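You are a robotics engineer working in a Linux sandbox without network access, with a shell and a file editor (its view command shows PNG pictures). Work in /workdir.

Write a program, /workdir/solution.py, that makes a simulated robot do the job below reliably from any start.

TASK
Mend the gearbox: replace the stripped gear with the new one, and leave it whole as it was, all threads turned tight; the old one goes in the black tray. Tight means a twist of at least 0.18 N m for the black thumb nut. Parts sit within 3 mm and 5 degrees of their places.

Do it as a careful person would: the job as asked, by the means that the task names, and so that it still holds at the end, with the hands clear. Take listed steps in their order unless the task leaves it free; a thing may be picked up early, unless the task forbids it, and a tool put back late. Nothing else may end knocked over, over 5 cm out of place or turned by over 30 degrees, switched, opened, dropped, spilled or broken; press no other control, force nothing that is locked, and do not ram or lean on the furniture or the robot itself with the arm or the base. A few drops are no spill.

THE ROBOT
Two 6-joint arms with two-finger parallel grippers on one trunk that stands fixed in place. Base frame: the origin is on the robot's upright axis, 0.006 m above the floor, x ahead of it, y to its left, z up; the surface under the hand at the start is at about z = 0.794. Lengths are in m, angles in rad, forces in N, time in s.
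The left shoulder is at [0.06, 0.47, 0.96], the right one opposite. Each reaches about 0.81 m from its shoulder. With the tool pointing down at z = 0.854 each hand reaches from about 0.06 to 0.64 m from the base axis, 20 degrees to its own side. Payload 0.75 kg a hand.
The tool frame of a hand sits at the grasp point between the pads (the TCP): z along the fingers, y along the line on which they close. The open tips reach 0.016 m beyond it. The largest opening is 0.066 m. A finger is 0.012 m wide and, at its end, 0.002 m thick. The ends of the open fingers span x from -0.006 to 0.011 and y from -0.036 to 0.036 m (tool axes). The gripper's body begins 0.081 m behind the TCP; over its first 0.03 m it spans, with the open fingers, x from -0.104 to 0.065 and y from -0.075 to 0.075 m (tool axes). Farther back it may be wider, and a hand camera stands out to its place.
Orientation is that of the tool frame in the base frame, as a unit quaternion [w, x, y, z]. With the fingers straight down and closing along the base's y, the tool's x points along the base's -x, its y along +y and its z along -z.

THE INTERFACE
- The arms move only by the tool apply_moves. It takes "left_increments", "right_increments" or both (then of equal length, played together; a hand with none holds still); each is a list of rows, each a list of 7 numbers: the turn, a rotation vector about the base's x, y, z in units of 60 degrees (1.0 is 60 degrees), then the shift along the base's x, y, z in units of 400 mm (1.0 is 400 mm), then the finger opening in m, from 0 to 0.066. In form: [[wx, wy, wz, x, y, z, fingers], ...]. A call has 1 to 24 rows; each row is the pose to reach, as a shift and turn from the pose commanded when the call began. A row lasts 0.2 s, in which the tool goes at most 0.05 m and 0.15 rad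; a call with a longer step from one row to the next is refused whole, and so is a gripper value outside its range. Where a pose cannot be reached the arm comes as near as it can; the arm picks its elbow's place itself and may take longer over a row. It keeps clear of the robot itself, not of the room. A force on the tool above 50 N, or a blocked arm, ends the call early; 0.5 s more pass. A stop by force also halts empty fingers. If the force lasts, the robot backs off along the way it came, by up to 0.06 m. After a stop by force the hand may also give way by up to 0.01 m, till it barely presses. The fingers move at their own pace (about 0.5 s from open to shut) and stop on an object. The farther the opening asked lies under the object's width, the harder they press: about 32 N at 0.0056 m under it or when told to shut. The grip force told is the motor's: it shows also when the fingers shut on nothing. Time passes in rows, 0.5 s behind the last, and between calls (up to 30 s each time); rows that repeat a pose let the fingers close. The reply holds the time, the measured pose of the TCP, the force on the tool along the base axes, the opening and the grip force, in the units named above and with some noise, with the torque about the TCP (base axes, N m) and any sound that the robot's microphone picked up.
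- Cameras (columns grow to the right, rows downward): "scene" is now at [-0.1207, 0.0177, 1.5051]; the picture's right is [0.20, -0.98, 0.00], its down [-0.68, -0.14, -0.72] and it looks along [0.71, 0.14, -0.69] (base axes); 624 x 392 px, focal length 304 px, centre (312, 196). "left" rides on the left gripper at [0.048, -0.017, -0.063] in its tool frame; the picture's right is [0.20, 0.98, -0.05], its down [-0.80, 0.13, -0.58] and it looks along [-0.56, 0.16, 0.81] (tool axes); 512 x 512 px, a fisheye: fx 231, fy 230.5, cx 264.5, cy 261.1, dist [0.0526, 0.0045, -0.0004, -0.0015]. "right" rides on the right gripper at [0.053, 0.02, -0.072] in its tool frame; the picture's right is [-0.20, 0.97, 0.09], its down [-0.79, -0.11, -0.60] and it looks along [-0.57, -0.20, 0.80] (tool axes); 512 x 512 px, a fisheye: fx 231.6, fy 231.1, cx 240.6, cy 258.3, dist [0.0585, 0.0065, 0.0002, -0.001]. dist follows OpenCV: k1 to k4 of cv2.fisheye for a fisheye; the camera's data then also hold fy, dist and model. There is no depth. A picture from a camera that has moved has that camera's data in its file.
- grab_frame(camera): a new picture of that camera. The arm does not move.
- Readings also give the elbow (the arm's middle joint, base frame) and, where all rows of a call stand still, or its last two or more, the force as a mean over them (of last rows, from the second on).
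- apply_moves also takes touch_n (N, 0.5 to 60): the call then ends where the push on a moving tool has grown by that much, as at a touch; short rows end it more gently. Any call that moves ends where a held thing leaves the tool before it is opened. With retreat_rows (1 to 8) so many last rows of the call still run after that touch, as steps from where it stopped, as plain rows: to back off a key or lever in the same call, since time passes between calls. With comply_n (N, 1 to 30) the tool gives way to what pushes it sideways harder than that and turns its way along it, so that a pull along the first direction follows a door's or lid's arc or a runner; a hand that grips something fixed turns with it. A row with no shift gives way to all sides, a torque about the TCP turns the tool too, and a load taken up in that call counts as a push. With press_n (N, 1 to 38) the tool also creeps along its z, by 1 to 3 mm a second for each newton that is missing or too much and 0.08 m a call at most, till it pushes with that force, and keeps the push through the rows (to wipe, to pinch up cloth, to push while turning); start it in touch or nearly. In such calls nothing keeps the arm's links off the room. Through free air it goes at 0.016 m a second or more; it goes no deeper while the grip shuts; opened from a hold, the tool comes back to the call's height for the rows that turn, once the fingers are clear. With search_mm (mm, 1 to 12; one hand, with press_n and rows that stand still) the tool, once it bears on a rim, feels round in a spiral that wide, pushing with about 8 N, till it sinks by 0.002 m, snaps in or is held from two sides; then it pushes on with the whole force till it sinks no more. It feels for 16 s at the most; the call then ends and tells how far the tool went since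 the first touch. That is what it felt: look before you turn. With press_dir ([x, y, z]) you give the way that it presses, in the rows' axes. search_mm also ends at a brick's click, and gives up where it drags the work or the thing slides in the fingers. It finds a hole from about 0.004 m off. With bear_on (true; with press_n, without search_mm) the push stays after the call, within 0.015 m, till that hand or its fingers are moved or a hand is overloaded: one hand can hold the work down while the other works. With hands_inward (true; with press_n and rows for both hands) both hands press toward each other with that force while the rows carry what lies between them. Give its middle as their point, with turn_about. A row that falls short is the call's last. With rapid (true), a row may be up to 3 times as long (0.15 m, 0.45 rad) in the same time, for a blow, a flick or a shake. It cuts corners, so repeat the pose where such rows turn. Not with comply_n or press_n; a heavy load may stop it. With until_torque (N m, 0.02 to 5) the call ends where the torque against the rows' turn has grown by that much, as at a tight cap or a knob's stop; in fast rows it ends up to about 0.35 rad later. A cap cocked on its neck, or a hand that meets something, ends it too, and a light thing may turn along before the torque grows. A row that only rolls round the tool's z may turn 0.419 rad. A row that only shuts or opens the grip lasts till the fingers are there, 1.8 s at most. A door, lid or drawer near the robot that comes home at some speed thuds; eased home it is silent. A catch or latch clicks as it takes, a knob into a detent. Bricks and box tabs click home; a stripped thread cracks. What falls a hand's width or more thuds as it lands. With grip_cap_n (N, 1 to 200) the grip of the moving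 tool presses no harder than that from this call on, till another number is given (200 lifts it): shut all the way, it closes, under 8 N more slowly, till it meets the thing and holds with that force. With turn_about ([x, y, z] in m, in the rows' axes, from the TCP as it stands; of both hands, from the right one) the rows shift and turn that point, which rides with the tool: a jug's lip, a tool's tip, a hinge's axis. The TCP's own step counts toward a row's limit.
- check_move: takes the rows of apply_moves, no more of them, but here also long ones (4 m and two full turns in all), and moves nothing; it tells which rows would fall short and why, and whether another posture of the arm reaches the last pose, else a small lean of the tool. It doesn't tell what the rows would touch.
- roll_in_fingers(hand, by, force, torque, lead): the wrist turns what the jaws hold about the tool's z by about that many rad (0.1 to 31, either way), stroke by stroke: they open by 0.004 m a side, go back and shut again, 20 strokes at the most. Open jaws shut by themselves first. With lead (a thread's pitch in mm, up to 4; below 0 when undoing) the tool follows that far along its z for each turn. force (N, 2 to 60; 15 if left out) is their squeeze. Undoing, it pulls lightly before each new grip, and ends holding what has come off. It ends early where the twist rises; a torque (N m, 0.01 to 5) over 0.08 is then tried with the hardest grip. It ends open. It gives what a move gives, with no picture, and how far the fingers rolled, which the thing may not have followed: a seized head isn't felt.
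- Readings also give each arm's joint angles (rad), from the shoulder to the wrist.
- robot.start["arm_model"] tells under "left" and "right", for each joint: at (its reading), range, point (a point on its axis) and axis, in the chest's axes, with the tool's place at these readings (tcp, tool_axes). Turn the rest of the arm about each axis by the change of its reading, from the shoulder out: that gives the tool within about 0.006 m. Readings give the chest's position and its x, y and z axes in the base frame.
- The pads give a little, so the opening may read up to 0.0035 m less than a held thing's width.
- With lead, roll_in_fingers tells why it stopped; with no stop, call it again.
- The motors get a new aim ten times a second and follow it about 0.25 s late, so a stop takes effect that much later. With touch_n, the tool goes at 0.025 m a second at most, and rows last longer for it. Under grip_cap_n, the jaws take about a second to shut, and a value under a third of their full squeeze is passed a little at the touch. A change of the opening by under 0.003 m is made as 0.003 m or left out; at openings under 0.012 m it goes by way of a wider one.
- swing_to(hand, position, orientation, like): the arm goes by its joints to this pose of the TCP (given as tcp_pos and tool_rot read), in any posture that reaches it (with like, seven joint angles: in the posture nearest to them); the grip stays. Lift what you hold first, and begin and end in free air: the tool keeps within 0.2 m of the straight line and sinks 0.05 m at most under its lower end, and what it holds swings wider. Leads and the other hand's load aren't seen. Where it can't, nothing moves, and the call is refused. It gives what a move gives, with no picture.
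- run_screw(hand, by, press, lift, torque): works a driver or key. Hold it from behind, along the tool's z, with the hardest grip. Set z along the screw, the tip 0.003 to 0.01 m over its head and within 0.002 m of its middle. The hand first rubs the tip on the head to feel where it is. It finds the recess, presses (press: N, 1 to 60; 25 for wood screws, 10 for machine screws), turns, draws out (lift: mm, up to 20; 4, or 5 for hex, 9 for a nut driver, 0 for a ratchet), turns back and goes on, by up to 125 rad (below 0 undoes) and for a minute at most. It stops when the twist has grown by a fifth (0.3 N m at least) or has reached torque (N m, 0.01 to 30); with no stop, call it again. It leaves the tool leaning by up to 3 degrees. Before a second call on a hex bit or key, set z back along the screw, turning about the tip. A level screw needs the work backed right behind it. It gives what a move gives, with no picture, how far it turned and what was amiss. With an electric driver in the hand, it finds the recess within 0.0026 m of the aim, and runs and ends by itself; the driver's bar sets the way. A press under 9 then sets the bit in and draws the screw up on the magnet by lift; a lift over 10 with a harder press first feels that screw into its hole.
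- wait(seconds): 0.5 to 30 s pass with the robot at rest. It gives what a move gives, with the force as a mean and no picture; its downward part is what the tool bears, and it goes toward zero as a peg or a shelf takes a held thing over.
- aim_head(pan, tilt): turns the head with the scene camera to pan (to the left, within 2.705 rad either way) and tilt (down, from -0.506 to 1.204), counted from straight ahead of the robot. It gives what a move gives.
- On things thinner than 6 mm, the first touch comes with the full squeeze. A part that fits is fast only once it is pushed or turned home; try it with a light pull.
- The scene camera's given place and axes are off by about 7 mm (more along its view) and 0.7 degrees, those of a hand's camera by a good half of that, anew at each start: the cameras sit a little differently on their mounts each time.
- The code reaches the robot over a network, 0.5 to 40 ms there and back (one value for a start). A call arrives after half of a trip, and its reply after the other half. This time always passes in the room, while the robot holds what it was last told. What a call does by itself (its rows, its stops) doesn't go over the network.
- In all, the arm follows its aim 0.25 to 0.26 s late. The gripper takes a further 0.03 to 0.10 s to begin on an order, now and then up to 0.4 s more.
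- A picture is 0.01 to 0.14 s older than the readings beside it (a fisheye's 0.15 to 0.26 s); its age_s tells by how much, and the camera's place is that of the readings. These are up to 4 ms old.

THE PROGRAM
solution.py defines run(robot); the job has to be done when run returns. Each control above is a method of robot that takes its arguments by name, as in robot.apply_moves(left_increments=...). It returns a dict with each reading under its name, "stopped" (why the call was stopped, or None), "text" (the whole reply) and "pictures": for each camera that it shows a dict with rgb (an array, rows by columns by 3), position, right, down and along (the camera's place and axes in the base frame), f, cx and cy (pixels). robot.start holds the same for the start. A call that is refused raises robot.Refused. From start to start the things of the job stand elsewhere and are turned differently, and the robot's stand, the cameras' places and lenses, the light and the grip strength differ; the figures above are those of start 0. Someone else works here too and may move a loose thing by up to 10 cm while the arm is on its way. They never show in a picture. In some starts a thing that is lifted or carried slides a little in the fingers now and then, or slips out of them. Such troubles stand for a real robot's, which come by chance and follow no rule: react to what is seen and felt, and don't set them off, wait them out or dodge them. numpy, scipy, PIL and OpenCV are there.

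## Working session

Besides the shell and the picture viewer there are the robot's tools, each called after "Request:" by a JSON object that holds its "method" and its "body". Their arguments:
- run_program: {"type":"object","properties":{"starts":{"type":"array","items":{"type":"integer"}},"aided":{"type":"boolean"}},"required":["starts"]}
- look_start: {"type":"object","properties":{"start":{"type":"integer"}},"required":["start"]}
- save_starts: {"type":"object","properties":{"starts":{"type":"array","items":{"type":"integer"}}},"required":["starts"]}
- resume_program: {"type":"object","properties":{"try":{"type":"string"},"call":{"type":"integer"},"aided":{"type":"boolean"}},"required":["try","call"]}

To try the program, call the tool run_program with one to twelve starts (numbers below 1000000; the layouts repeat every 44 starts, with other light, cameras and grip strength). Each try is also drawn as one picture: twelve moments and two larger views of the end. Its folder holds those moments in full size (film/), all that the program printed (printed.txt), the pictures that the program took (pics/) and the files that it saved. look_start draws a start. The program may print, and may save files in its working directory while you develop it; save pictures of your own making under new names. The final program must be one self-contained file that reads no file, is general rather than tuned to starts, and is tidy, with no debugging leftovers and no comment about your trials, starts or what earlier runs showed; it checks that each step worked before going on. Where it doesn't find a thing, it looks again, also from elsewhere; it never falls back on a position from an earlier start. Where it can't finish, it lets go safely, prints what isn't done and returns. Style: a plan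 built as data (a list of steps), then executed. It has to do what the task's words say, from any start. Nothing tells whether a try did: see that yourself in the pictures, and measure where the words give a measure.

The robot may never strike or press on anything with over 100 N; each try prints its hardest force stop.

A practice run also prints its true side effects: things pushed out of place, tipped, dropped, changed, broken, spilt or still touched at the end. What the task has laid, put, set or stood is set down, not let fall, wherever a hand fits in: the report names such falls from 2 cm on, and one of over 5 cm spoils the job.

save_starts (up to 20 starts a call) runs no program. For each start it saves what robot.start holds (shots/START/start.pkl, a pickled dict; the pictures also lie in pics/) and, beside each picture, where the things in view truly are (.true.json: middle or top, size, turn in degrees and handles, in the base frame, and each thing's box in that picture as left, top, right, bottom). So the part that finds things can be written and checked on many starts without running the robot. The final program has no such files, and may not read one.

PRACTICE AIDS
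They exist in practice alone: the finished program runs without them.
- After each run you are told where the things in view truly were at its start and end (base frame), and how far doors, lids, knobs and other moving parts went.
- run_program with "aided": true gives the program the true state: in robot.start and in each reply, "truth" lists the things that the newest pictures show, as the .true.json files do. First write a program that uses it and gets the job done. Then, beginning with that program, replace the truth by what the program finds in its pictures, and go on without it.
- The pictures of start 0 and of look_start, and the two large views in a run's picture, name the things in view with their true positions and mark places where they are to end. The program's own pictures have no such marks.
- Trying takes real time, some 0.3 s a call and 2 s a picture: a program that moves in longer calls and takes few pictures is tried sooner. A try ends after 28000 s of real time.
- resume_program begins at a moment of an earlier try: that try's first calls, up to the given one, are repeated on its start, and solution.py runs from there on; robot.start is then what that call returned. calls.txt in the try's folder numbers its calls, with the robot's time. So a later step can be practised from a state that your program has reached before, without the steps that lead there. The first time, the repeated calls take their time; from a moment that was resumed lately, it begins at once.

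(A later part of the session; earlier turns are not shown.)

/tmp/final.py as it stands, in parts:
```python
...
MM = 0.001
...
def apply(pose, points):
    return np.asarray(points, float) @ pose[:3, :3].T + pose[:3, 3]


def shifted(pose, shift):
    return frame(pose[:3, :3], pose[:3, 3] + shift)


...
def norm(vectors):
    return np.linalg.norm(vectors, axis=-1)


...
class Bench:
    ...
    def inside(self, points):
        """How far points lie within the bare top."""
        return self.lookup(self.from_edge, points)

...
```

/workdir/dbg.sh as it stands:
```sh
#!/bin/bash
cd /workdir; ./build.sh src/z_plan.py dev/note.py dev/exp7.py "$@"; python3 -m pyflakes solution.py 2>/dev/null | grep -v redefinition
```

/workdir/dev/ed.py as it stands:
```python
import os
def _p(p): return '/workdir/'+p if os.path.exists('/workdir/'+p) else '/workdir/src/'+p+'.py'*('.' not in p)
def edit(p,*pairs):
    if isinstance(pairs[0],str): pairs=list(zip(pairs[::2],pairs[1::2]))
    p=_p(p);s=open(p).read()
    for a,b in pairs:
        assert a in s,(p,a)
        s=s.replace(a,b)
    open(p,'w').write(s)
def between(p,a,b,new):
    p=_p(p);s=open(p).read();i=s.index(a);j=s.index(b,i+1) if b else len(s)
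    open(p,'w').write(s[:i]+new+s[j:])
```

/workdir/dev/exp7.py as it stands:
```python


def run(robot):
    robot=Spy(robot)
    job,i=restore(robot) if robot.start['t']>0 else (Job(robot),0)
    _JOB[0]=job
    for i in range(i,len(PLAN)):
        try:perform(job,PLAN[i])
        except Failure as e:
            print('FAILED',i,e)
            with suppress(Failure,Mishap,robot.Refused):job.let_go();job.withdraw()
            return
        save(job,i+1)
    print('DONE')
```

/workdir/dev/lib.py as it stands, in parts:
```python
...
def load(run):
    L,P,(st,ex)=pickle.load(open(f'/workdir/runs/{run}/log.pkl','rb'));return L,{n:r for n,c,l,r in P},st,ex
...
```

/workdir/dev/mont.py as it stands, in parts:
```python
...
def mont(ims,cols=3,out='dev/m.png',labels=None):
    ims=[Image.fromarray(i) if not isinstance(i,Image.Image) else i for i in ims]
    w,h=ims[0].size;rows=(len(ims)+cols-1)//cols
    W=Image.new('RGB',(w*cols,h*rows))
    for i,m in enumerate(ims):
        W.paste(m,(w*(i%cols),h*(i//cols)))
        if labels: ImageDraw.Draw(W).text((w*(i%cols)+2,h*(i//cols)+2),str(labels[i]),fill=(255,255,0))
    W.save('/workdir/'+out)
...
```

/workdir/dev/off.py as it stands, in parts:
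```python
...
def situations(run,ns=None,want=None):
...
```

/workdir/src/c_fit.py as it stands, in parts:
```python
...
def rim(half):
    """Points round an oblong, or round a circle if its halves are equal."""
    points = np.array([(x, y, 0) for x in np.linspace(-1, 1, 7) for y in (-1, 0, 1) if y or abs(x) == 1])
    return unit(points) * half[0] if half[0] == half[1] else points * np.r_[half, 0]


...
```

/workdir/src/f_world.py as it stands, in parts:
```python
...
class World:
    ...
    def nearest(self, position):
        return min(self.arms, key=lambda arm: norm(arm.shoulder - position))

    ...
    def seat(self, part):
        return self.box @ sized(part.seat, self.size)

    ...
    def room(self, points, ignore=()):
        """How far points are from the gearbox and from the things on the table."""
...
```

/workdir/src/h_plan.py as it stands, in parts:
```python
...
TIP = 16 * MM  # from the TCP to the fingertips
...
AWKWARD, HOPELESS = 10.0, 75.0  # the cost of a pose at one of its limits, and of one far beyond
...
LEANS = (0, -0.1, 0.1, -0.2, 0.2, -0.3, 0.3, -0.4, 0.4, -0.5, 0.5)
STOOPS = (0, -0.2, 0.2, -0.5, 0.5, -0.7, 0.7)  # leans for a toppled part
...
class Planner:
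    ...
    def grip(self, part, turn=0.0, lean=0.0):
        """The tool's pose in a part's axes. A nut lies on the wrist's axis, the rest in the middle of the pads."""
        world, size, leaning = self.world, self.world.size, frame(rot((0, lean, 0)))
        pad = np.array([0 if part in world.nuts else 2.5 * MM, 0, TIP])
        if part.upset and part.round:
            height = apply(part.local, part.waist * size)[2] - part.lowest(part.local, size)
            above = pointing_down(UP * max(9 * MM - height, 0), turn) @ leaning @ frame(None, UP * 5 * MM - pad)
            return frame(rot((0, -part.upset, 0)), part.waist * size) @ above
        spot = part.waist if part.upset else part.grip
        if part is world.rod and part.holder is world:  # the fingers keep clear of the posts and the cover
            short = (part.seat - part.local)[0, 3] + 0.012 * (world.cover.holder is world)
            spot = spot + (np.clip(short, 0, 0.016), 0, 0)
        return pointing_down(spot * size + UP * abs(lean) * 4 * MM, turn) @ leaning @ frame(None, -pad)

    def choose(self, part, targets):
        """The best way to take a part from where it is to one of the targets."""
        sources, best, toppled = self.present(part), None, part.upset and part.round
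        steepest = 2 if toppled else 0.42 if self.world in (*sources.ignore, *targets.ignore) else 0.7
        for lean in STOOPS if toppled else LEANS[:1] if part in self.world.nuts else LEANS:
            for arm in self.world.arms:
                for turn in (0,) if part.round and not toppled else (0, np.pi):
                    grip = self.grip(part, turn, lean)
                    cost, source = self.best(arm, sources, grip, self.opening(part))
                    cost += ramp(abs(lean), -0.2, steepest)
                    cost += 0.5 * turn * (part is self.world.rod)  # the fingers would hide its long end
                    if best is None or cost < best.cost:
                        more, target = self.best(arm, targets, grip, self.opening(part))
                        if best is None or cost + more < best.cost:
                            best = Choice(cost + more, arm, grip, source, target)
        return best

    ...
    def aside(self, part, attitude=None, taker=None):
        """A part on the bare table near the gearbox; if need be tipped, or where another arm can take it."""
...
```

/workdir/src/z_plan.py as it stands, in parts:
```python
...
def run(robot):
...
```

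Request:
{"method": "run_program", "body": {"starts": [215,220,221,222,223,224,226,229,231,232,233,234], "aided": false}}

```text
start 215: the program ran to its end; ended at 1494 s after 1306 calls; force stops 0; side effects: none; picture: runs/043_start215/film.png
truly, at the start (base frame, m): gearbox middle [0.348, 0.006, 0.823], turned -89.0 degrees; blue gear middle [0.354, 0.046, 0.816], turned -89.0 degrees; new gear middle [0.354, 0.221, 0.805], turned -140.0 degrees; green gear middle [0.355, -0.013, 0.831], turned -89.0 degrees; orange pusher rod middle [0.339, -0.053, 0.834], turned -89.0 degrees; red gearbox cover middle [0.348, 0.006, 0.844], turned -89.0 degrees; black thumb nut middle [0.327, 0.073, 0.856], turned -169.0 degrees; black thumb nut middle [0.369, -0.057, 0.854], turned -89.0 degrees; stripped gear middle [0.355, 0.017, 0.823], turned -89.0 degrees; black tray top [0.384, -0.186, 0.796], turned -89.0 degrees; black tray middle [0.384, -0.186, 0.803], turned -89.0 degrees; white spares tray middle [0.345, 0.204, 0.797], turned -125.0 degrees; gearbox leaflet middle [0.365, 0.517, 0.924], turned -89.0 degrees; dart magazine middle [0.66, -0.147, 0.806], turned -94.0 degrees
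truly, at the end (base frame, m): gearbox middle [0.342, -0.001, 0.823], turned -96.0 degrees; blue gear middle [0.353, 0.038, 0.816], turned -96.0 degrees; new gear middle [0.35, 0.008, 0.823], turned -5.0 degrees; green gear middle [0.347, -0.021, 0.831], turned -105.0 degrees; orange pusher rod middle [0.327, -0.058, 0.834], turned -96.0 degrees; red gearbox cover middle [0.343, -0.002, 0.844], turned -96.0 degrees; black thumb nut middle [0.329, 0.068, 0.854], turned 14.0 degrees; black thumb nut middle [0.356, -0.066, 0.854], turned -72.0 degrees; stripped gear middle [0.38, -0.189, 0.805], turned -136.0 degrees; black tray top [0.384, -0.186, 0.796], turned -89.0 degrees; gearbox leaflet middle [0.365, 0.517, 0.924], turned -89.0 degrees
truly, parts that move: charge current dial turns from 0 (shut) to 250 (open) degrees: 156.1 at the start, 156.1 to 156.1 on the way, 156.1 at the end; upper feed lip turns from 0 (shut) to 10 (open) degrees: -0 at the start, -0 to -0 on the way, -0 at the end; charger start button slides from 0 (shut) to 2 (open) mm: -0 at the start, -0 to -0 on the way, -0 at the end; magazine follower slides from 0 (shut) to 68 (open) mm: -0 at the start, -0 to -0 on the way, -0 at the end; left flywheel turns from 0 (shut) to 360 (open) degrees: 0 at the start, 0 to 0 on the way, 0 at the end; right flywheel turns from 0 (shut) to 360 (open) degrees: 0 at the start, 0 to 0 on the way, 0 at the end; rev button slides from 0 (shut) to 2 (open) mm: -0 at the start, -0 to -0 on the way, -0 at the end
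screw on the first nut: the first nut is not where it was
The gearbox is mended.

start 220: the program ran to its end; ended at 1511 s after 1269 calls; force stops 0; side effects: none; picture: runs/043_start220/film.png
truly, at the start (base frame, m): gearbox middle [0.46, 0.079, 0.824], turned -105.0 degrees; blue gear middle [0.476, 0.114, 0.817], turned -105.0 degrees; new gear middle [0.475, -0.113, 0.807], turned -91.0 degrees; green gear middle [0.461, 0.06, 0.831], turned -105.0 degrees; orange pusher rod middle [0.437, 0.028, 0.834], turned -105.0 degrees; red gearbox cover middle [0.46, 0.079, 0.843], turned -105.0 degrees; black thumb nut middle [0.459, 0.146, 0.853], turned -105.0 degrees; black thumb nut middle [0.463, 0.017, 0.853], turned 89.0 degrees; stripped gear middle [0.469, 0.087, 0.824], turned -105.0 degrees; black tray top [0.426, 0.271, 0.798], turned -84.0 degrees; black tray middle [0.426, 0.271, 0.806], turned -84.0 degrees; gearbox leaflet middle [0.48, 0.578, 0.927], turned -93.0 degrees; white spares tray middle [0.464, -0.128, 0.799], turned -96.0 degrees; yellow pack main plug middle [0.741, 0.378, 0.801], turned 71.0 degrees
truly, at the end (base frame, m): gearbox middle [0.438, 0.103, 0.824], turned -103.0 degrees; blue gear middle [0.452, 0.138, 0.817], turned -101.0 degrees; new gear middle [0.446, 0.111, 0.824], turned 120.0 degrees; green gear middle [0.439, 0.084, 0.831], turned -103.0 degrees; orange pusher rod middle [0.415, 0.05, 0.834], turned -102.0 degrees; red gearbox cover middle [0.438, 0.103, 0.843], turned -103.0 degrees; black thumb nut middle [0.434, 0.169, 0.853], turned 121.0 degrees; black thumb nut middle [0.443, 0.04, 0.853], turned -3.0 degrees; stripped gear middle [0.423, 0.264, 0.807], turned -69.0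 degrees; black tray top [0.426, 0.271, 0.798], turned -84.0 degrees; gearbox leaflet middle [0.48, 0.578, 0.927], turned -93.0 degrees
truly, parts that move: charge current dial turns from 0 (shut) to 250 (open) degrees: 71.3 at the start, 71.3 to 71.3 on the way, 71.3 at the end; upper feed lip turns from 0 (shut) to 10 (open) degrees: -0 at the start, -0 to -0 on the way, -0 at the end; charger start button slides from 0 (shut) to 2 (open) mm: -0 at the start, -0 to -0 on the way, -0 at the end; magazine follower slides from 0 (shut) to 64 (open) mm: -0 at the start, -0 to -0 on the way, -0 at the end; left flywheel turns from 0 (shut) to 360 (open) degrees: 0 at the start, 0 to 0 on the way, 0 at the end; right flywheel turns from 0 (shut) to 360 (open) degrees: 0 at the start, 0 to 0 on the way, 0 at the end; rev button slides from 0 (shut) to 2 (open) mm: -0 at the start, -0 to -0 on the way, -0 at the end; battery type switch slides from 0 (shut) to 6 (open) mm: 0 at the start, 0 to 0 on the way, 0 at the end
The gearbox is mended.

start 221: the program ran to its end; ended at 1434 s after 1209 calls; force stops 0; side effects: none; picture: runs/043_start221/film.png
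truly, at the start (base frame, m): gearbox middle [0.405, 0.046, 0.828], turned -90.0 degrees; blue gear middle [0.411, 0.086, 0.821], turned -90.0 degrees; new gear middle [0.331, 0.193, 0.811], turned -148.0 degrees; green gear middle [0.412, 0.028, 0.836], turned -90.0 degrees; orange pusher rod middle [0.396, -0.011, 0.84], turned -90.0 degrees; red gearbox cover middle [0.405, 0.046, 0.849], turned -90.0 degrees; black thumb nut middle [0.385, 0.113, 0.86], turned 62.0 degrees; black thumb nut middle [0.426, -0.016, 0.86], turned -86.0 degrees; stripped gear middle [0.412, 0.057, 0.829], turned -90.0 degrees; black tray top [0.343, -0.149, 0.801], turned -81.0 degrees; black tray middle [0.343, -0.149, 0.809], turned -81.0 degrees; white spares tray middle [0.35, 0.213, 0.802], turned -71.0 degrees; gearbox leaflet middle [0.359, 0.504, 0.93], turned -87.0 degrees; dart magazine middle [0.667, -0.096, 0.812], turned -91.0 degrees; charge current dial middle [0.668, 0.203, 0.832], turned to 183.4 degrees (shut 0.0, open 250.0); yellow pack main plug middle [0.61, 0.363, 0.805], turned 75.0 degrees
truly, at the end (base frame, m): gearbox middle [0.39, 0.037, 0.828], turned -89.0 degrees; blue gear middle [0.395, 0.076, 0.821], turned -89.0 degrees; new gear middle [0.396, 0.047, 0.829], turned 4.0 degrees; green gear middle [0.396, 0.018, 0.836], turned -76.0 degrees; orange pusher rod middle [0.38, -0.022, 0.84], turned -89.0 degrees; red gearbox cover middle [0.389, 0.036, 0.849], turned -89.0 degrees; black thumb nut middle [0.37, 0.103, 0.859], turned 154.0 degrees; black thumb nut middle [0.41, -0.025, 0.859], turned -11.0 degrees; stripped gear middle [0.34, -0.155, 0.811], turned -127.0 degrees; black tray top [0.343, -0.149, 0.801], turned -81.0 degrees;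 gearbox leaflet middle [0.359, 0.504, 0.93], turned -87.0 degrees
truly, parts that move: charge current dial turns from 0 (shut) to 250 (open) degrees: 183.4 at the start, 183.4 to 183.4 on the way, 183.4 at the end; left flywheel turns from 0 (shut) to 360 (open) degrees: 0 at the start, 0 to 0 on the way, 0 at the end; upper feed lip turns from 0 (shut) to 10 (open) degrees: -0 at the start, -0 to -0 on the way, -0 at the end; magazine follower slides from 0 (shut) to 68 (open) mm: -0 at the start, -0 to -0 on the way, -0 at the end; charger start button slides from 0 (shut) to 2 (open) mm: -0 at the start, -0 to -0 on the way, -0 at the end; rev button slides from 0 (shut) to 2 (open) mm: -0 at the start, -0 to -0 on the way, -0 at the end; right flywheel turns from 0 (shut) to 360 (open) degrees: 0 at the start, 0 to 0 on the way, 0 at the end
The gearbox is mended.

start 222: the program ran to its end; ended at 1322 s after 1158 calls; force stops 0; side effects: none; picture: runs/043_start222/film.png
truly, at the start (base frame, m): gearbox middle [0.317, -0.002, 0.827], turned -82.0 degrees; blue gear middle [0.318, 0.034, 0.821], turned -82.0 degrees; new gear middle [0.37, 0.223, 0.811], turned 74.0 degrees; green gear middle [0.325, -0.018, 0.834], turned -82.0 degrees; orange pusher rod middle [0.315, -0.056, 0.837], turned -82.0 degrees; red gearbox cover middle [0.317, -0.002, 0.846], turned -82.0 degrees; black thumb nut middle [0.291, 0.056, 0.855], turned 49.0 degrees; black thumb nut middle [0.343, -0.056, 0.857], turned 162.0 degrees; stripped gear middle [0.321, 0.008, 0.827], turned -82.0 degrees; black tray top [0.435, -0.103, 0.805], turned 50.0 degrees; black tray middle [0.435, -0.103, 0.812], turned 50.0 degrees; white spares tray middle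 [0.385, 0.2, 0.804], turned -90.0 degrees; dart magazine middle [0.63, -0.114, 0.812], turned -96.0 degrees; left flywheel middle [0.607, -0.368, 0.847], turned to 0.0 degrees (shut 0.0, open 360.0); rev button middle [0.556, -0.423, 0.83], slid to -0.0 (shut 0.0, open 0.002); upper feed lip middle [0.691, -0.121, 0.82], turned to -0.0 degrees (shut 0.0, open 10.0)
truly, at the end (base frame, m): gearbox middle [0.316, -0.008, 0.827], turned -84.0 degrees; blue gear middle [0.318, 0.029, 0.821], turned -81.0 degrees; new gear middle [0.321, 0.002, 0.827], turned -115.0 degrees; green gear middle [0.324, -0.025, 0.834], turned -75.0 degrees; orange pusher rod middle [0.312, -0.06, 0.837], turned -84.0 degrees; red gearbox cover middle [0.317, -0.008, 0.846], turned -84.0 degrees; black thumb nut middle [0.292, 0.051, 0.855], turned 138.0 degrees; black thumb nut middle [0.34, -0.063, 0.855], turned 36.0 degrees; stripped gear middle [0.431, -0.106, 0.813], turned -116.0 degrees; black tray top [0.435, -0.103, 0.805], turned 50.0 degrees; gearbox leaflet middle [0.364, 0.539, 0.932], turned -87.0 degrees
truly, parts that move: left flywheel turns from 0 (shut) to 360 (open) degrees: 0 at the start, 0 to 0 on the way, 0 at the end; rev button slides from 0 (shut) to 2 (open) mm: -0 at the start, -0 to -0 on the way, -0 at the end; upper feed lip turns from 0 (shut) to 10 (open) degrees: -0 at the start, -0 to -0 on the way, -0 at the end; charge current dial turns from 0 (shut) to 250 (open) degrees: 226.1 at the start, 226.1 to 226.1 on the way, 226.1 at the end; charger start button slides from 0 (shut) to 2 (open) mm: -0 at the start, -0 to -0 on the way, -0 at the end; magazine follower slides from 0 (shut) to 63 (open) mm: -0 at the start, -0 to -0 on the way, -0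 at the end; right flywheel turns from 0 (shut) to 360 (open) degrees: 0 at the start, 0 to 0 on the way, 0 at the end
The gearbox is mended.

start 223: the program ran to its end; ended at 1334 s after 1141 calls; force stops 0; side effects: none; picture: runs/043_start223/film.png
truly, at the start (base frame, m): gearbox middle [0.476, 0.132, 0.838], turned -62.0 degrees; blue gear middle [0.464, 0.167, 0.832], turned -62.0 degrees; new gear middle [0.511, -0.1, 0.822], turned 13.0 degrees; green gear middle [0.489, 0.12, 0.845], turned -62.0 degrees; orange pusher rod middle [0.493, 0.081, 0.849], turned -62.0 degrees; red gearbox cover middle [0.476, 0.132, 0.857], turned -62.0 degrees; black thumb nut middle [0.432, 0.178, 0.867], turned 11.0 degrees; black thumb nut middle [0.519, 0.09, 0.867], turned 46.0 degrees; stripped gear middle [0.477, 0.143, 0.839], turned -62.0 degrees; black tray top [0.496, 0.321, 0.814], turned -93.0 degrees; white spares tray middle [0.499, -0.085, 0.815], turned -106.0 degrees; black tray middle [0.496, 0.321, 0.821], turned -93.0 degrees; dart magazine middle [0.72, -0.032, 0.824], turned -96.0 degrees
truly, at the end (base frame, m): gearbox middle [0.465, 0.143, 0.838], turned -63.0 degrees; blue gear middle [0.454, 0.177, 0.832], turned -63.0 degrees; new gear middle [0.466, 0.154, 0.839], turned 9.0 degrees; green gear middle [0.479, 0.13, 0.845], turned -74.0 degrees; orange pusher rod middle [0.481, 0.091, 0.849], turned -61.0 degrees; red gearbox cover middle [0.465, 0.143, 0.857], turned -63.0 degrees; black thumb nut middle [0.421, 0.189, 0.866], turned 179.0 degrees; black thumb nut middle [0.508, 0.1, 0.866], turned -124.0 degrees; stripped gear middle [0.493, 0.322, 0.822], turned -31.0 degrees; black tray top [0.496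, 0.321, 0.814], turned -93.0 degrees; gearbox leaflet middle [0.449, 0.623, 0.943], turned -90.0 degrees
truly, parts that move: charge current dial turns from 0 (shut) to 250 (open) degrees: 231.9 at the start, 231.9 to 231.9 on the way, 231.9 at the end; left flywheel turns from 0 (shut) to 360 (open) degrees: 0 at the start, 0 to 0 on the way, 0 at the end; upper feed lip turns from 0 (shut) to 10 (open) degrees: -0 at the start, -0 to -0 on the way, -0 at the end; magazine follower slides from 0 (shut) to 64 (open) mm: -0 at the start, -0 to -0 on the way, -0 at the end; right flywheel turns from 0 (shut) to 360 (open) degrees: 0 at the start, 0 to 0 on the way, 0 at the end; charger start button slides from 0 (shut) to 2 (open) mm: -0 at the start, -0 to -0 on the way, -0 at the end
put back the rod: the rod is not where it was
The gearbox is mended.

start 224: the program ran to its end; ended at 1386 s after 1170 calls; force stops 0; side effects: none; picture: runs/043_start224/film.png
truly, at the start (base frame, m): gearbox middle [0.33, 0.029, 0.823], turned -78.0 degrees; blue gear middle [0.328, 0.066, 0.817], turned -78.0 degrees; new gear middle [0.4, 0.247, 0.808], turned -50.0 degrees; green gear middle [0.339, 0.014, 0.83], turned -78.0 degrees; orange pusher rod middle [0.332, -0.024, 0.834], turned -78.0 degrees; red gearbox cover middle [0.33, 0.029, 0.842], turned -78.0 degrees; black thumb nut middle [0.299, 0.085, 0.853], turned 175.0 degrees; black thumb nut middle [0.359, -0.023, 0.853], turned 139.0 degrees; stripped gear middle [0.333, 0.04, 0.824], turned -78.0 degrees; black tray top [0.455, -0.104, 0.801], turned 170.0 degrees; white spares tray middle [0.387, 0.252, 0.8], turned -78.0 degrees; black tray middle [0.455, -0.104, 0.809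], turned 170.0 degrees; gearbox leaflet middle [0.333, 0.532, 0.928], turned -87.0 degrees; charge current dial middle [0.634, 0.21, 0.83], turned to 178.9 degrees (shut 0.0, open 250.0); dart magazine middle [0.615, -0.089, 0.809], turned -94.0 degrees; yellow pack main plug middle [0.586, 0.373, 0.802], turned 72.0 degrees
truly, at the end (base frame, m): gearbox middle [0.327, 0.029, 0.823], turned -82.0 degrees; blue gear middle [0.327, 0.066, 0.817], turned -82.0 degrees; new gear middle [0.331, 0.039, 0.824], turned 106.0 degrees; green gear middle [0.335, 0.013, 0.83], turned -82.0 degrees; orange pusher rod middle [0.325, -0.026, 0.834], turned -83.0 degrees; red gearbox cover middle [0.327, 0.029, 0.842], turned -82.0 degrees; black thumb nut middle [0.3, 0.087, 0.851], turned 154.0 degrees; black thumb nut middle [0.352, -0.025, 0.851], turned 109.0 degrees; stripped gear middle [0.453, -0.106, 0.81], turned 156.0 degrees; black tray top [0.455, -0.104, 0.801], turned 170.0 degrees; gearbox leaflet middle [0.333, 0.532, 0.928], turned -87.0 degrees; white spares tray middle [0.387, 0.252, 0.8], turned -78.0 degrees
truly, parts that move: charge current dial turns from 0 (shut) to 250 (open) degrees: 178.9 at the start, 178.9 to 178.9 on the way, 178.9 at the end; charger start button slides from 0 (shut) to 2 (open) mm: -0 at the start, -0 to -0 on the way, -0 at the end; upper feed lip turns from 0 (shut) to 10 (open) degrees: -0 at the start, -0 to -0 on the way, -0 at the end; magazine follower slides from 0 (shut) to 65 (open) mm: -0 at the start, -0 to -0 on the way, -0 at the end; left flywheel turns from 0 (shut) to 360 (open) degrees: 0 at the start, 0 to 0 on the way, 0 at the end; right flywheel turns from 0 (shut) to 360 (open) degrees: 0 at the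 start, 0 to 0 on the way, 0 at the end; rev button slides from 0 (shut) to 2 (open) mm: -0 at the start, -0 to -0 on the way, -0 at the end
The gearbox is mended.

start 226: the program ran to its end; ended at 1352 s after 1178 calls; force stops 0; side effects: none; picture: runs/043_start226/film.png
truly, at the start (base frame, m): gearbox middle [0.41, 0.192, 0.836], turned -102.0 degrees; blue gear middle [0.424, 0.231, 0.829], turned -102.0 degrees; new gear middle [0.421, 0.355, 0.818], turned 140.0 degrees; green gear middle [0.412, 0.171, 0.844], turned -102.0 degrees; orange pusher rod middle [0.387, 0.135, 0.848], turned -102.0 degrees; red gearbox cover middle [0.41, 0.192, 0.858], turned -102.0 degrees; black thumb nut middle [0.404, 0.264, 0.868], turned -102.0 degrees; black thumb nut middle [0.416, 0.124, 0.87], turned 123.0 degrees; stripped gear middle [0.418, 0.201, 0.836], turned -102.0 degrees; black tray top [0.409, -0.051, 0.808], turned -76.0 degrees; black tray middle [0.409, -0.051, 0.816], turned -76.0 degrees; white spares tray middle [0.424, 0.366, 0.809], turned -84.0 degrees; gearbox leaflet middle [0.367, 0.653, 0.937], turned -86.0 degrees; charge current dial middle [0.691, 0.345, 0.839], turned to 245.0 degrees (shut 0.0, open 250.0); yellow pack main plug middle [0.636, 0.507, 0.811], turned 74.0 degrees
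truly, at the end (base frame, m): gearbox middle [0.414, 0.187, 0.836], turned -102.0 degrees; blue gear middle [0.428, 0.226, 0.829], turned -102.0 degrees; new gear middle [0.422, 0.196, 0.836], turned 82.0 degrees; green gear middle [0.416, 0.166, 0.844], turned -89.0 degrees; orange pusher rod middle [0.391, 0.13, 0.848], turned -102.0 degrees; red gearbox cover middle [0.413, 0.188, 0.858], turned -102.0 degrees; black thumb nut middle [0.408, 0.259, 0.868], turned -73.0 degrees; black thumb nut middle [0.421, 0.119, 0.868], turned 63.0 degrees; stripped gear middle [0.405, -0.045, 0.818], turned 119.0 degrees; black tray top [0.41, -0.052, 0.808], turned -76.0 degrees; gearbox leaflet middle [0.367, 0.653, 0.937], turned -86.0 degrees; white spares tray middle [0.425, 0.365, 0.809], turned -84.0 degrees
truly, parts that move: charge current dial turns from 0 (shut) to 250 (open) degrees: 245 at the start, 245 to 245 on the way, 245 at the end; upper feed lip turns from 0 (shut) to 10 (open) degrees: -0 at the start, -0 to -0 on the way, -0 at the end; magazine follower slides from 0 (shut) to 62 (open) mm: -0 at the start, -0 to -0 on the way, -0 at the end; left flywheel turns from 0 (shut) to 360 (open) degrees: 0 at the start, 0 to 0 on the way, 0 at the end; rev button slides from 0 (shut) to 2 (open) mm: -0 at the start, -0 to -0 on the way, -0 at the end; right flywheel turns from 0 (shut) to 360 (open) degrees: 0 at the start, 0 to 0 on the way, 0 at the end; charger start button slides from 0 (shut) to 2 (open) mm: -0 at the start, -0 to -0 on the way, -0 at the end
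The gearbox is mended.

start 229: the program ran to its end; ended at 1308 s after 1170 calls; force stops 0; side effects: none; picture: runs/043_start229/film.png
truly, at the start (base frame, m): gearbox middle [0.354, 0.109, 0.825], turned -118.0 degrees; blue gear middle [0.375, 0.138, 0.818], turned -118.0 degrees; new gear middle [0.36, 0.3, 0.809], turned 163.0 degrees; green gear middle [0.351, 0.092, 0.832], turned -118.0 degrees; orange pusher rod middle [0.321, 0.067, 0.835], turned -118.0 degrees; red gearbox cover middle [0.354, 0.109, 0.843], turned -118.0 degrees; black thumb nut middle [0.366, 0.171, 0.854], turned 105.0 degrees; black thumb nut middle [0.343, 0.051, 0.853], turned 72.0 degrees; stripped gear middle [0.363, 0.115, 0.825], turned -118.0 degrees; black tray top [0.317, -0.054, 0.801], turned -95.0 degrees; black tray middle [0.317, -0.054, 0.808], turned -95.0 degrees; white spares tray middle [0.375, 0.286, 0.802], turned -95.0 degrees; dart magazine middle [0.623, -0.052, 0.81], turned -97.0 degrees; charge current dial middle [0.655, 0.246, 0.832], turned to 141.7 degrees (shut 0.0, open 250.0); upper feed lip middle [0.686, -0.059, 0.819], turned to -0.0 degrees (shut 0.0, open 10.0); left flywheel middle [0.6, -0.305, 0.845], turned to 0.0 degrees (shut 0.0, open 360.0)
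truly, at the end (base frame, m): gearbox middle [0.35, 0.109, 0.825], turned -115.0 degrees; blue gear middle [0.371, 0.139, 0.818], turned -115.0 degrees; new gear middle [0.359, 0.115, 0.825], turned 77.0 degrees; green gear middle [0.348, 0.091, 0.832], turned -117.0 degrees; orange pusher rod middle [0.32, 0.065, 0.835], turned -114.0 degrees; red gearbox cover middle [0.35, 0.109, 0.843], turned -115.0 degrees; black thumb nut middle [0.359, 0.171, 0.852], turned 56.0 degrees; black thumb nut middle [0.342, 0.05, 0.852], turned -62.0 degrees; stripped gear middle [0.313, -0.051, 0.809], turned -70.0 degrees; black tray top [0.317, -0.054, 0.801], turned -95.0 degrees; gearbox leaflet middle [0.365, 0.646, 0.929], turned -90.0 degrees; white spares tray middle [0.375, 0.286, 0.802], turned -95.0 degrees
truly, parts that move: charge current dial turns from 0 (shut) to 250 (open) degrees: 141.7 at the start, 141.7 to 141.7 on the way, 141.7 at the end; upper feed lip turns from 0 (shut) to 10 (open) degrees: -0 at the start, -0 to -0 on the way, -0 at the end; left flywheel turns from 0 (shut) to 360 (open) degrees: 0 at the start, 0 to 0 on the way, 0 at the end; charger start button slides from 0 (shut) to 2 (open) mm: -0 at the start, -0 to -0 on the way, -0 at the end; magazine follower slides from 0 (shut) to 65 (open) mm: -0 at the start, -0 to -0 on the way, -0 at the end; right flywheel turns from 0 (shut) to 360 (open) degrees: 0 at the start, 0 to 0 on the way, 0 at the end; rev button slides from 0 (shut) to 2 (open) mm: -0 at the start, -0 to -0 on the way, -0 at the end
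The gearbox is mended.

start 231: the program ran to its end; ended at 1372 s after 1204 calls; force stops 0; side effects: none; picture: runs/043_start231/film.png
truly, at the start (base frame, m): gearbox middle [0.425, 0.082, 0.825], turned -99.0 degrees; blue gear middle [0.437, 0.117, 0.819], turned -99.0 degrees; new gear middle [0.43, -0.14, 0.809], turned -85.0 degrees; green gear middle [0.428, 0.063, 0.832], turned -99.0 degrees; orange pusher rod middle [0.408, 0.03, 0.836], turned -99.0 degrees; red gearbox cover middle [0.425, 0.082, 0.844], turned -99.0 degrees; black thumb nut middle [0.416, 0.146, 0.854], turned 149.0 degrees; black thumb nut middle [0.434, 0.021, 0.855], turned 169.0 degrees; stripped gear middle [0.432, 0.09, 0.825], turned -99.0 degrees; black tray top [0.346, 0.288, 0.8], turned -83.0 degrees; black tray middle [0.346, 0.288, 0.808], turned -83.0 degrees; white spares tray middle [0.415, -0.153, 0.801], turned -91.0 degrees; charge current dial middle [0.665, 0.242, 0.831], turned to 101.6 degrees (shut 0.0, open 250.0); dart magazine middle [0.658, -0.057, 0.81], turned -92.0 degrees; yellow pack main plug middle [0.61, 0.403, 0.803], turned 74.0 degrees; balance charger middle [0.683, 0.242, 0.813], turned -90.0 degrees
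truly, at the end (base frame, m): gearbox middle [0.413, 0.094, 0.825], turned -98.0 degrees; blue gear middle [0.423, 0.13, 0.819], turned -100.0 degrees; new gear middle [0.42, 0.103, 0.825], turned 141.0 degrees; green gear middle [0.416, 0.076, 0.832], turned -82.0 degrees; orange pusher rod middle [0.396, 0.042, 0.836], turned -99.0 degrees; red gearbox cover middle [0.412, 0.095, 0.844], turned -98.0 degrees; black thumb nut middle [0.403, 0.158, 0.854], turned 168.0 degrees; black thumb nut middle [0.423, 0.034, 0.854], turned -97.0 degrees; stripped gear middle [0.342, 0.296, 0.809], turned -17.0 degrees; black tray top [0.346, 0.288, 0.8], turned -83.0 degrees; gearbox leaflet middle [0.345, 0.647, 0.929], turned -88.0 degrees; black tray middle [0.346, 0.288, 0.808], turned -83.0 degrees
truly, parts that move: charge current dial turns from 0 (shut) to 250 (open) degrees: 101.6 at the start, 101.6 to 101.6 on the way, 101.6 at the end; left flywheel turns from 0 (shut) to 360 (open) degrees: 0 at the start, 0 to 0 on the way, 0 at the end; upper feed lip turns from 0 (shut) to 10 (open) degrees: -0 at the start, -0 to -0 on the way, -0 at the end; magazine follower slides from 0 (shut) to 66 (open) mm: -0 at the start, -0 to -0 on the way, -0 at the end; charger start button slides from 0 (shut) to 2 (open) mm: -0 at the start, -0 to -0 on the way, -0 at the end; right flywheel turns from 0 (shut) to 360 (open) degrees: 0 at the start, 0 to 0 on the way, 0 at the end; rev button slides from 0 (shut) to 2 (open) mm: -0 at the start, -0 to -0 on the way, -0 at the end; battery type switch slides from 0 (shut) to 6 (open) mm: 0 at the start, 0 to 0 on the way, 0 at the end
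put back the rod: the rod is not where it was
The gearbox is mended.

start 232: the program ran to its end; ended at 1094 s after 895 calls; force stops 0; side effects: none; picture: runs/043_start232/film.png
truly, at the start (base frame, m): gearbox middle [0.473, 0.083, 0.822], turned -49.0 degrees; blue gear middle [0.451, 0.118, 0.815], turned -49.0 degrees; new gear middle [0.498, -0.103, 0.804], turned 156.0 degrees; green gear middle [0.49, 0.072, 0.83], turned -49.0 degrees; orange pusher rod middle [0.504, 0.031, 0.834], turned -49.0 degrees; red gearbox cover middle [0.473, 0.083, 0.843], turned -49.0 degrees; black thumb nut middle [0.413, 0.121, 0.855], turned 145.0 degrees; black thumb nut middle [0.53, 0.047, 0.854], turned -169.0 degrees; stripped gear middle [0.471, 0.095, 0.823], turned -49.0 degrees; black tray top [0.402, 0.301, 0.794], turned -89.0 degrees; black tray middle [0.402, 0.301, 0.802], turned -89.0 degrees; white spares tray middle [0.514, -0.097, 0.795], turned -90.0 degrees; gearbox leaflet middle [0.409, 0.595, 0.923], turned -86.0 degrees; yellow pack main plug middle [0.691, 0.445, 0.798], turned 78.0 degrees; charge current dial middle [0.755, 0.287, 0.825], turned to 211.7 degrees (shut 0.0, open 250.0)
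truly, at the end (base frame, m): gearbox middle [0.429, 0.13, 0.822], turned -66.0 degrees; blue gear middle [0.418, 0.17, 0.815], turned -66.0 degrees; new gear middle [0.431, 0.143, 0.823], turned -180.0 degrees; green gear middle [0.443, 0.115, 0.83], turned -66.0 degrees; orange pusher rod middle [0.444, 0.072, 0.834], turned -66.0 degrees; red gearbox cover middle [0.429, 0.13, 0.843], turned -66.0 degrees; black thumb nut middle [0.383, 0.184, 0.854], turned -60.0 degrees; black thumb nut middle [0.58, 0.071, 0.798], turned -87.0 degrees; stripped gear middle [0.399, 0.303, 0.804], turned -94.0 degrees; black tray top [0.402, 0.301, 0.794], turned -89.0 degrees; gearbox leaflet middle [0.409, 0.595, 0.923], turned -86.0 degrees; black tray middle [0.402, 0.301, 0.802], turned -89.0 degrees
truly, parts that move: charge current dial turns from 0 (shut) to 250 (open) degrees: 211.7 at the start, 211.7 to 211.7 on the way, 211.7 at the end; magazine follower slides from 0 (shut) to 62 (open) mm: -0 at the start, -0 to -0 on the way, -0 at the end; upper feed lip turns from 0 (shut) to 10 (open) degrees: -0 at the start, -0 to -0 on the way, -0 at the end; left flywheel turns from 0 (shut) to 360 (open) degrees: 0 at the start, 0 to 0 on the way, 0 at the end; right flywheel turns from 0 (shut) to 360 (open) degrees: 0 at the start, 0 to 0 on the way, 0 at the end; rev button slides from 0 (shut) to 2 (open) mm: -0 at the start, -0 to -0 on the way, -0 at the end; charger start button slides from 0 (shut) to 2 (open) mm: -0 at the start, -0 to -0 on the way, -0 at the end
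screw on the second nut: the second nut is not where it was
Stopped, because no hand gets safely at the second nut. Not done: screw on the second nut; leave the gearbox where it stood; align the rod; take the hands away.

start 233: the program ran to its end; ended at 1413 s after 1226 calls; force stops 0; side effects: none; picture: runs/043_start233/film.png
truly, at the start (base frame, m): gearbox middle [0.417, -0.116, 0.828], turned -50.0 degrees; blue gear middle [0.397, -0.085, 0.821], turned -50.0 degrees; new gear middle [0.416, -0.296, 0.812], turned 33.0 degrees; green gear middle [0.432, -0.126, 0.835], turned -50.0 degrees; orange pusher rod middle [0.444, -0.163, 0.838], turned -50.0 degrees; red gearbox cover middle [0.417, -0.116, 0.847], turned -50.0 degrees; black thumb nut middle [0.363, -0.081, 0.856], turned -50.0 degrees; black thumb nut middle [0.468, -0.148, 0.857], turned -89.0 degrees; stripped gear middle [0.415, -0.105, 0.828], turned -50.0 degrees; black tray top [0.485, 0.108, 0.803], turned -98.0 degrees; white spares tray middle [0.398, -0.316, 0.804], turned -98.0 degrees; black tray middle [0.485, 0.108, 0.811], turned -98.0 degrees; left flywheel middle [0.641, -0.507, 0.847], turned to 0.0 degrees (shut 0.0, open 360.0); rev button middle [0.584, -0.557, 0.83], slid to -0.0 (shut 0.0, open 0.002); right flywheel middle [0.636, -0.547, 0.847], turned to 0.0 degrees (shut 0.0, open 360.0); dart magazine middle [0.688, -0.257, 0.814], turned -102.0 degrees
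truly, at the end (base frame, m): gearbox middle [0.409, -0.125, 0.828], turned -54.0 degrees; blue gear middle [0.392, -0.092, 0.821], turned -54.0 degrees; new gear middle [0.407, -0.114, 0.828], turned 130.0 degrees; green gear middle [0.423, -0.136, 0.835], turned -49.0 degrees; orange pusher rod middle [0.434, -0.175, 0.838], turned -54.0 degrees; red gearbox cover middle [0.408, -0.126, 0.847], turned -54.0 degrees; black thumb nut middle [0.358, -0.086, 0.856], turned 86.0 degrees; black thumb nut middle [0.457, -0.161, 0.856], turned 49.0 degrees; stripped gear middle [0.484, 0.111, 0.812], turned 36.0 degrees; black tray top [0.486, 0.108, 0.803], turned -98.0 degrees; gearbox leaflet middle [0.492, 0.423, 0.932], turned -100.0 degrees; white spares tray middle [0.398, -0.316, 0.804], turned -98.0 degrees
truly, parts that move: left flywheel turns from 0 (shut) to 360 (open) degrees: 0 at the start, 0 to 0 on the way, 0 at the end; rev button slides from 0 (shut) to 2 (open) mm: -0 at the start, -0 to -0 on the way, -0 at the end; right flywheel turns from 0 (shut) to 360 (open) degrees: 0 at the start, 0 to 0 on the way, 0 at the end; upper feed lip turns from 0 (shut) to 10 (open) degrees: -0 at the start, -0 to -0 on the way, -0 at the end; charge current dial turns from 0 (shut) to 250 (open) degrees: 83 at the start, 83 to 83 on the way, 83 at the end; charger start button slides from 0 (shut) to 2 (open) mm: -0 at the start, -0 to -0 on the way, -0 at the end; discharger start button slides from 0 (shut) to 2 (open) mm: -0 at the start, -0 to -0 on the way, -0 at the end
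discard the stripped gear: the fingers do not hold the stripped gear
The gearbox is mended.

start 234: the program ran to its end; ended at 1335 s after 1126 calls; force stops 0; side effects: none; picture: runs/043_start234/film.png
truly, at the start (base frame, m): gearbox middle [0.374, -0.009, 0.825], turned -109.0 degrees; blue gear middle [0.393, 0.028, 0.818], turned -109.0 degrees; new gear middle [0.371, 0.201, 0.807], turned 55.0 degrees; green gear middle [0.374, -0.029, 0.833], turned -109.0 degrees; orange pusher rod middle [0.345, -0.062, 0.837], turned -109.0 degrees; red gearbox cover middle [0.374, -0.009, 0.846], turned -109.0 degrees; black thumb nut middle [0.377, 0.063, 0.857], turned 79.0 degrees; black thumb nut middle [0.372, -0.076, 0.857], turned -119.0 degrees; stripped gear middle [0.384, -0.001, 0.825], turned -109.0 degrees; black tray top [0.402, -0.181, 0.797], turned -79.0 degrees; black tray middle [0.402, -0.181, 0.805], turned -79.0 degrees; white spares tray middle [0.37, 0.183, 0.798], turned -70.0 degrees; dart magazine middle [0.632, -0.16, 0.807], turned -96.0 degrees; gearbox leaflet middle [0.371, 0.499, 0.926], turned -87.0 degrees; upper feed lip middle [0.696, -0.167, 0.815], turned to -0.0 degrees (shut 0.0, open 10.0); charge current dial middle [0.663, 0.138, 0.828], turned to 76.1 degrees (shut 0.0, open 250.0)
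truly, at the end (base frame, m): gearbox middle [0.365, -0.021, 0.825], turned -114.0 degrees; blue gear middle [0.388, 0.014, 0.818], turned -114.0 degrees; new gear middle [0.376, -0.014, 0.825], turned -136.0 degrees; green gear middle [0.363, -0.041, 0.833], turned -126.0 degrees; orange pusher rod middle [0.332, -0.071, 0.837], turned -115.0 degrees; red gearbox cover middle [0.365, -0.021, 0.846], turned -114.0 degrees; black thumb nut middle [0.375, 0.05, 0.856], turned -56.0 degrees; black thumb nut middle [0.358, -0.088, 0.856], turned 117.0 degrees; stripped gear middle [0.397, -0.185, 0.807], turned -139.0 degrees; black tray top [0.403, -0.181, 0.797], turned -79.0 degrees; gearbox leaflet middle [0.371, 0.499, 0.926], turned -87.0 degrees
truly, parts that move: upper feed lip turns from 0 (shut) to 10 (open) degrees: -0 at the start, -0 to -0 on the way, -0 at the end; charge current dial turns from 0 (shut) to 250 (open) degrees: 76.1 at the start, 76.1 to 76.1 on the way, 76.1 at the end; left flywheel turns from 0 (shut) to 360 (open) degrees: 0 at the start, 0 to 0 on the way, 0 at the end; charger start button slides from 0 (shut) to 2 (open) mm: -0 at the start, -0 to -0 on the way, -0 at the end; magazine follower slides from 0 (shut) to 66 (open) mm: -0 at the start, -0 to -0 on the way, -0 at the end; right flywheel turns from 0 (shut) to 360 (open) degrees: 0 at the start, 0 to 0 on the way, 0 at the end; rev button slides from 0 (shut) to 2 (open) mm: -0 at the start, -0 to -0 on the way, -0 at the end; battery type switch slides from 0 (shut) to 6 (open) mm: 0 at the start, 0 to 0 on the way, 0 at the end
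The gearbox is mended.
```

```bash
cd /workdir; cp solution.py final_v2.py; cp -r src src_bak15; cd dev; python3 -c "
from lib import *
from PIL import Image
fs=sorted(glob.glob('/workdir/runs/043_start232/pics/*.png'),key=lambda f:int(f.split('/')[-1].split('_')[0]))[-7:]
print([f.split('/')[-1] for f in fs]);print([np.round(json.load(open(f[:-3]+'json'))['position'],2) for f in fs])
mont([np.array(Image.open(f).convert('RGB').resize((330,330))) for f in fs[1:5]],4)
"
```

```text
['921_left.png', '927_left.png', '931_left.png', '936_left.png', '941_left.png', '947_left.png', '951_left.png']
[array([0.55, 0.13, 0.9 ]), array([0.35, 0.16, 1.02]), array([0.47, 0.09, 0.94]), array([0.52, 0.14, 0.95]), array([0.47, 0.1 , 0.9 ]), array([0.53, 0.05, 0.97]), array([0.36, 0.15, 1.02])]
```

View /workdir/dev/m.png

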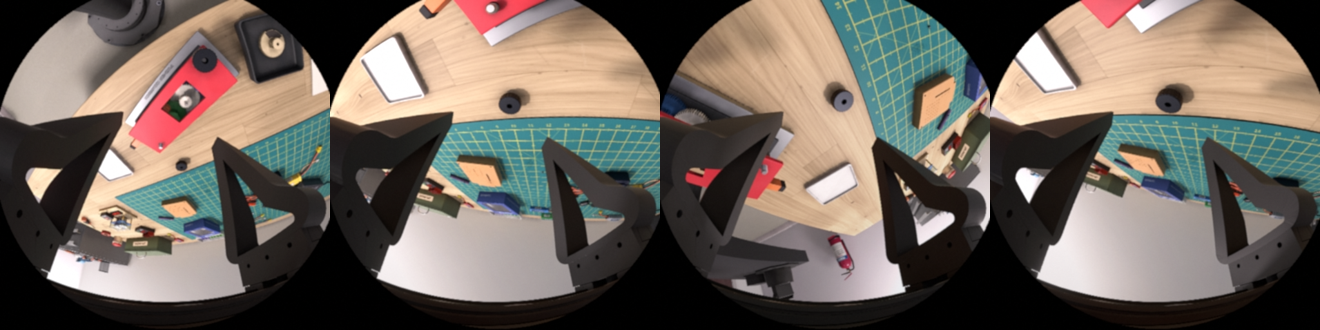

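```bash
cd /workdir/dev; cat > /tmp/e.py <<'EOF'
from ed import *
edit('h_plan',
'''        steepest = 2 if toppled else 0.42 if self.world in (*sources.ignore, *targets.ignore) else 0.7
        for lean in STOOPS if toppled else LEANS[:1] if part in self.world.nuts else LEANS:
''',
'''        at_box = self.world in (*sources.ignore, *targets.ignore)
        steepest = 2 if toppled else 0.42 if at_box else 0.7
        for lean in STOOPS if toppled else LEANS[:1] if at_box and part in self.world.nuts else LEANS:
''',
'''[0 if part in world.nuts else 2.5 * MM, 0, TIP]''','''[0 if part in world.nuts and (part.upset or not lean) else 2.5 * MM, 0, TIP]''')
EOF
PYTHONPATH=. python3 /tmp/e.py; cat > e_moved.py <<'EOF'
"""each parked part moved 10 cm in 12 directions (where the table is bare): can fetch get it?"""
from off import *
from multiprocessing import Pool
def one(run):
    ck=pickle.load(open(f'/workdir/runs/{run}/ck7.pkl','rb'));out=[];tot=0
    n,job,*_=next(s for s in situations(run,range(ck['n'],ck['n']+40)))
    w,pl=job.world,job.planner
    for p in [*w.nuts,w.cover,w.rod,w.green,w.new]:
        home=p.local.copy();bad=[]
        for a in np.arange(8)*np.pi/4:
            p.local=shifted(home,0.09*np.array([np.cos(a),np.sin(a),0]));p.local[2,3]=w.table
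            pts=apply(p.local,rim(p.half))
            if w.room(pts,(p,)).min()<0.01 or pl.bench.room(pts).min()<0.01 or (pl.bench.inside(pts).min()<0 and np.cos(a)<.1):continue
            tot+=1
            if min(norm((p.local[:3,3]-arm.shoulder)[:2]) for arm in w.arms)<.55 and w.room(pts,(p,)).min()>.03 and pl.bench.room(pts).min()>.1:continue
            st=pl.seat(p);c=pl.choose(p,st)
            if c.cost>AWKWARD:
                r=pl.choose(p,pl.aside(p,taker=w.nearest(st.poses[0,:3,3])))
                if not(r.cost>c.cost-4 or norm((r.target-r.source)[:3,3])<.03):c=r
            if c.cost>HOPELESS*.6:bad.append(f'{c.cost:.0f}@{min(norm((p.local[:3,3]-arm.shoulder)[:2]) for arm in w.arms):.2f}/r{w.room(pts,(p,)).min()*1e3:.0f}/b{pl.bench.room(pts).min()*1e3:.0f}')
        p.local=home
        if bad:out.append(p.name+' '+' '.join(bad))
    return f'{run[9:]} ({tot}): '+'; '.join(out)
runs=[d.split('/')[-1] for d in sorted(glob.glob('/workdir/runs/041_*')) if glob.glob(d+'/ck7.pkl')]
print('\n'.join(Pool(2).map(one,runs)))
EOF
time timeout 570 python3 e_moved.py
```

```text
196 (16): 
197 (16): 
198 (21): 
199 (12): 
200 (13): 
201 (19): 
202 (15): 
203 (12): rod 45@0.64/r107/b88 60@0.65/r89/b119
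204 (11): 
205 (18): 
206 (19): 
207 (18): 
real	0m17.569s
user	0m29.814s
sys	0m0.542s
```

```bash
cd /workdir; ./dbg.sh; python3 -c "import ast;ast.parse(open('solution.py').read())" && wc -l solution.py; cp -r src src_bak16
```

```text
2352 solution.py
```

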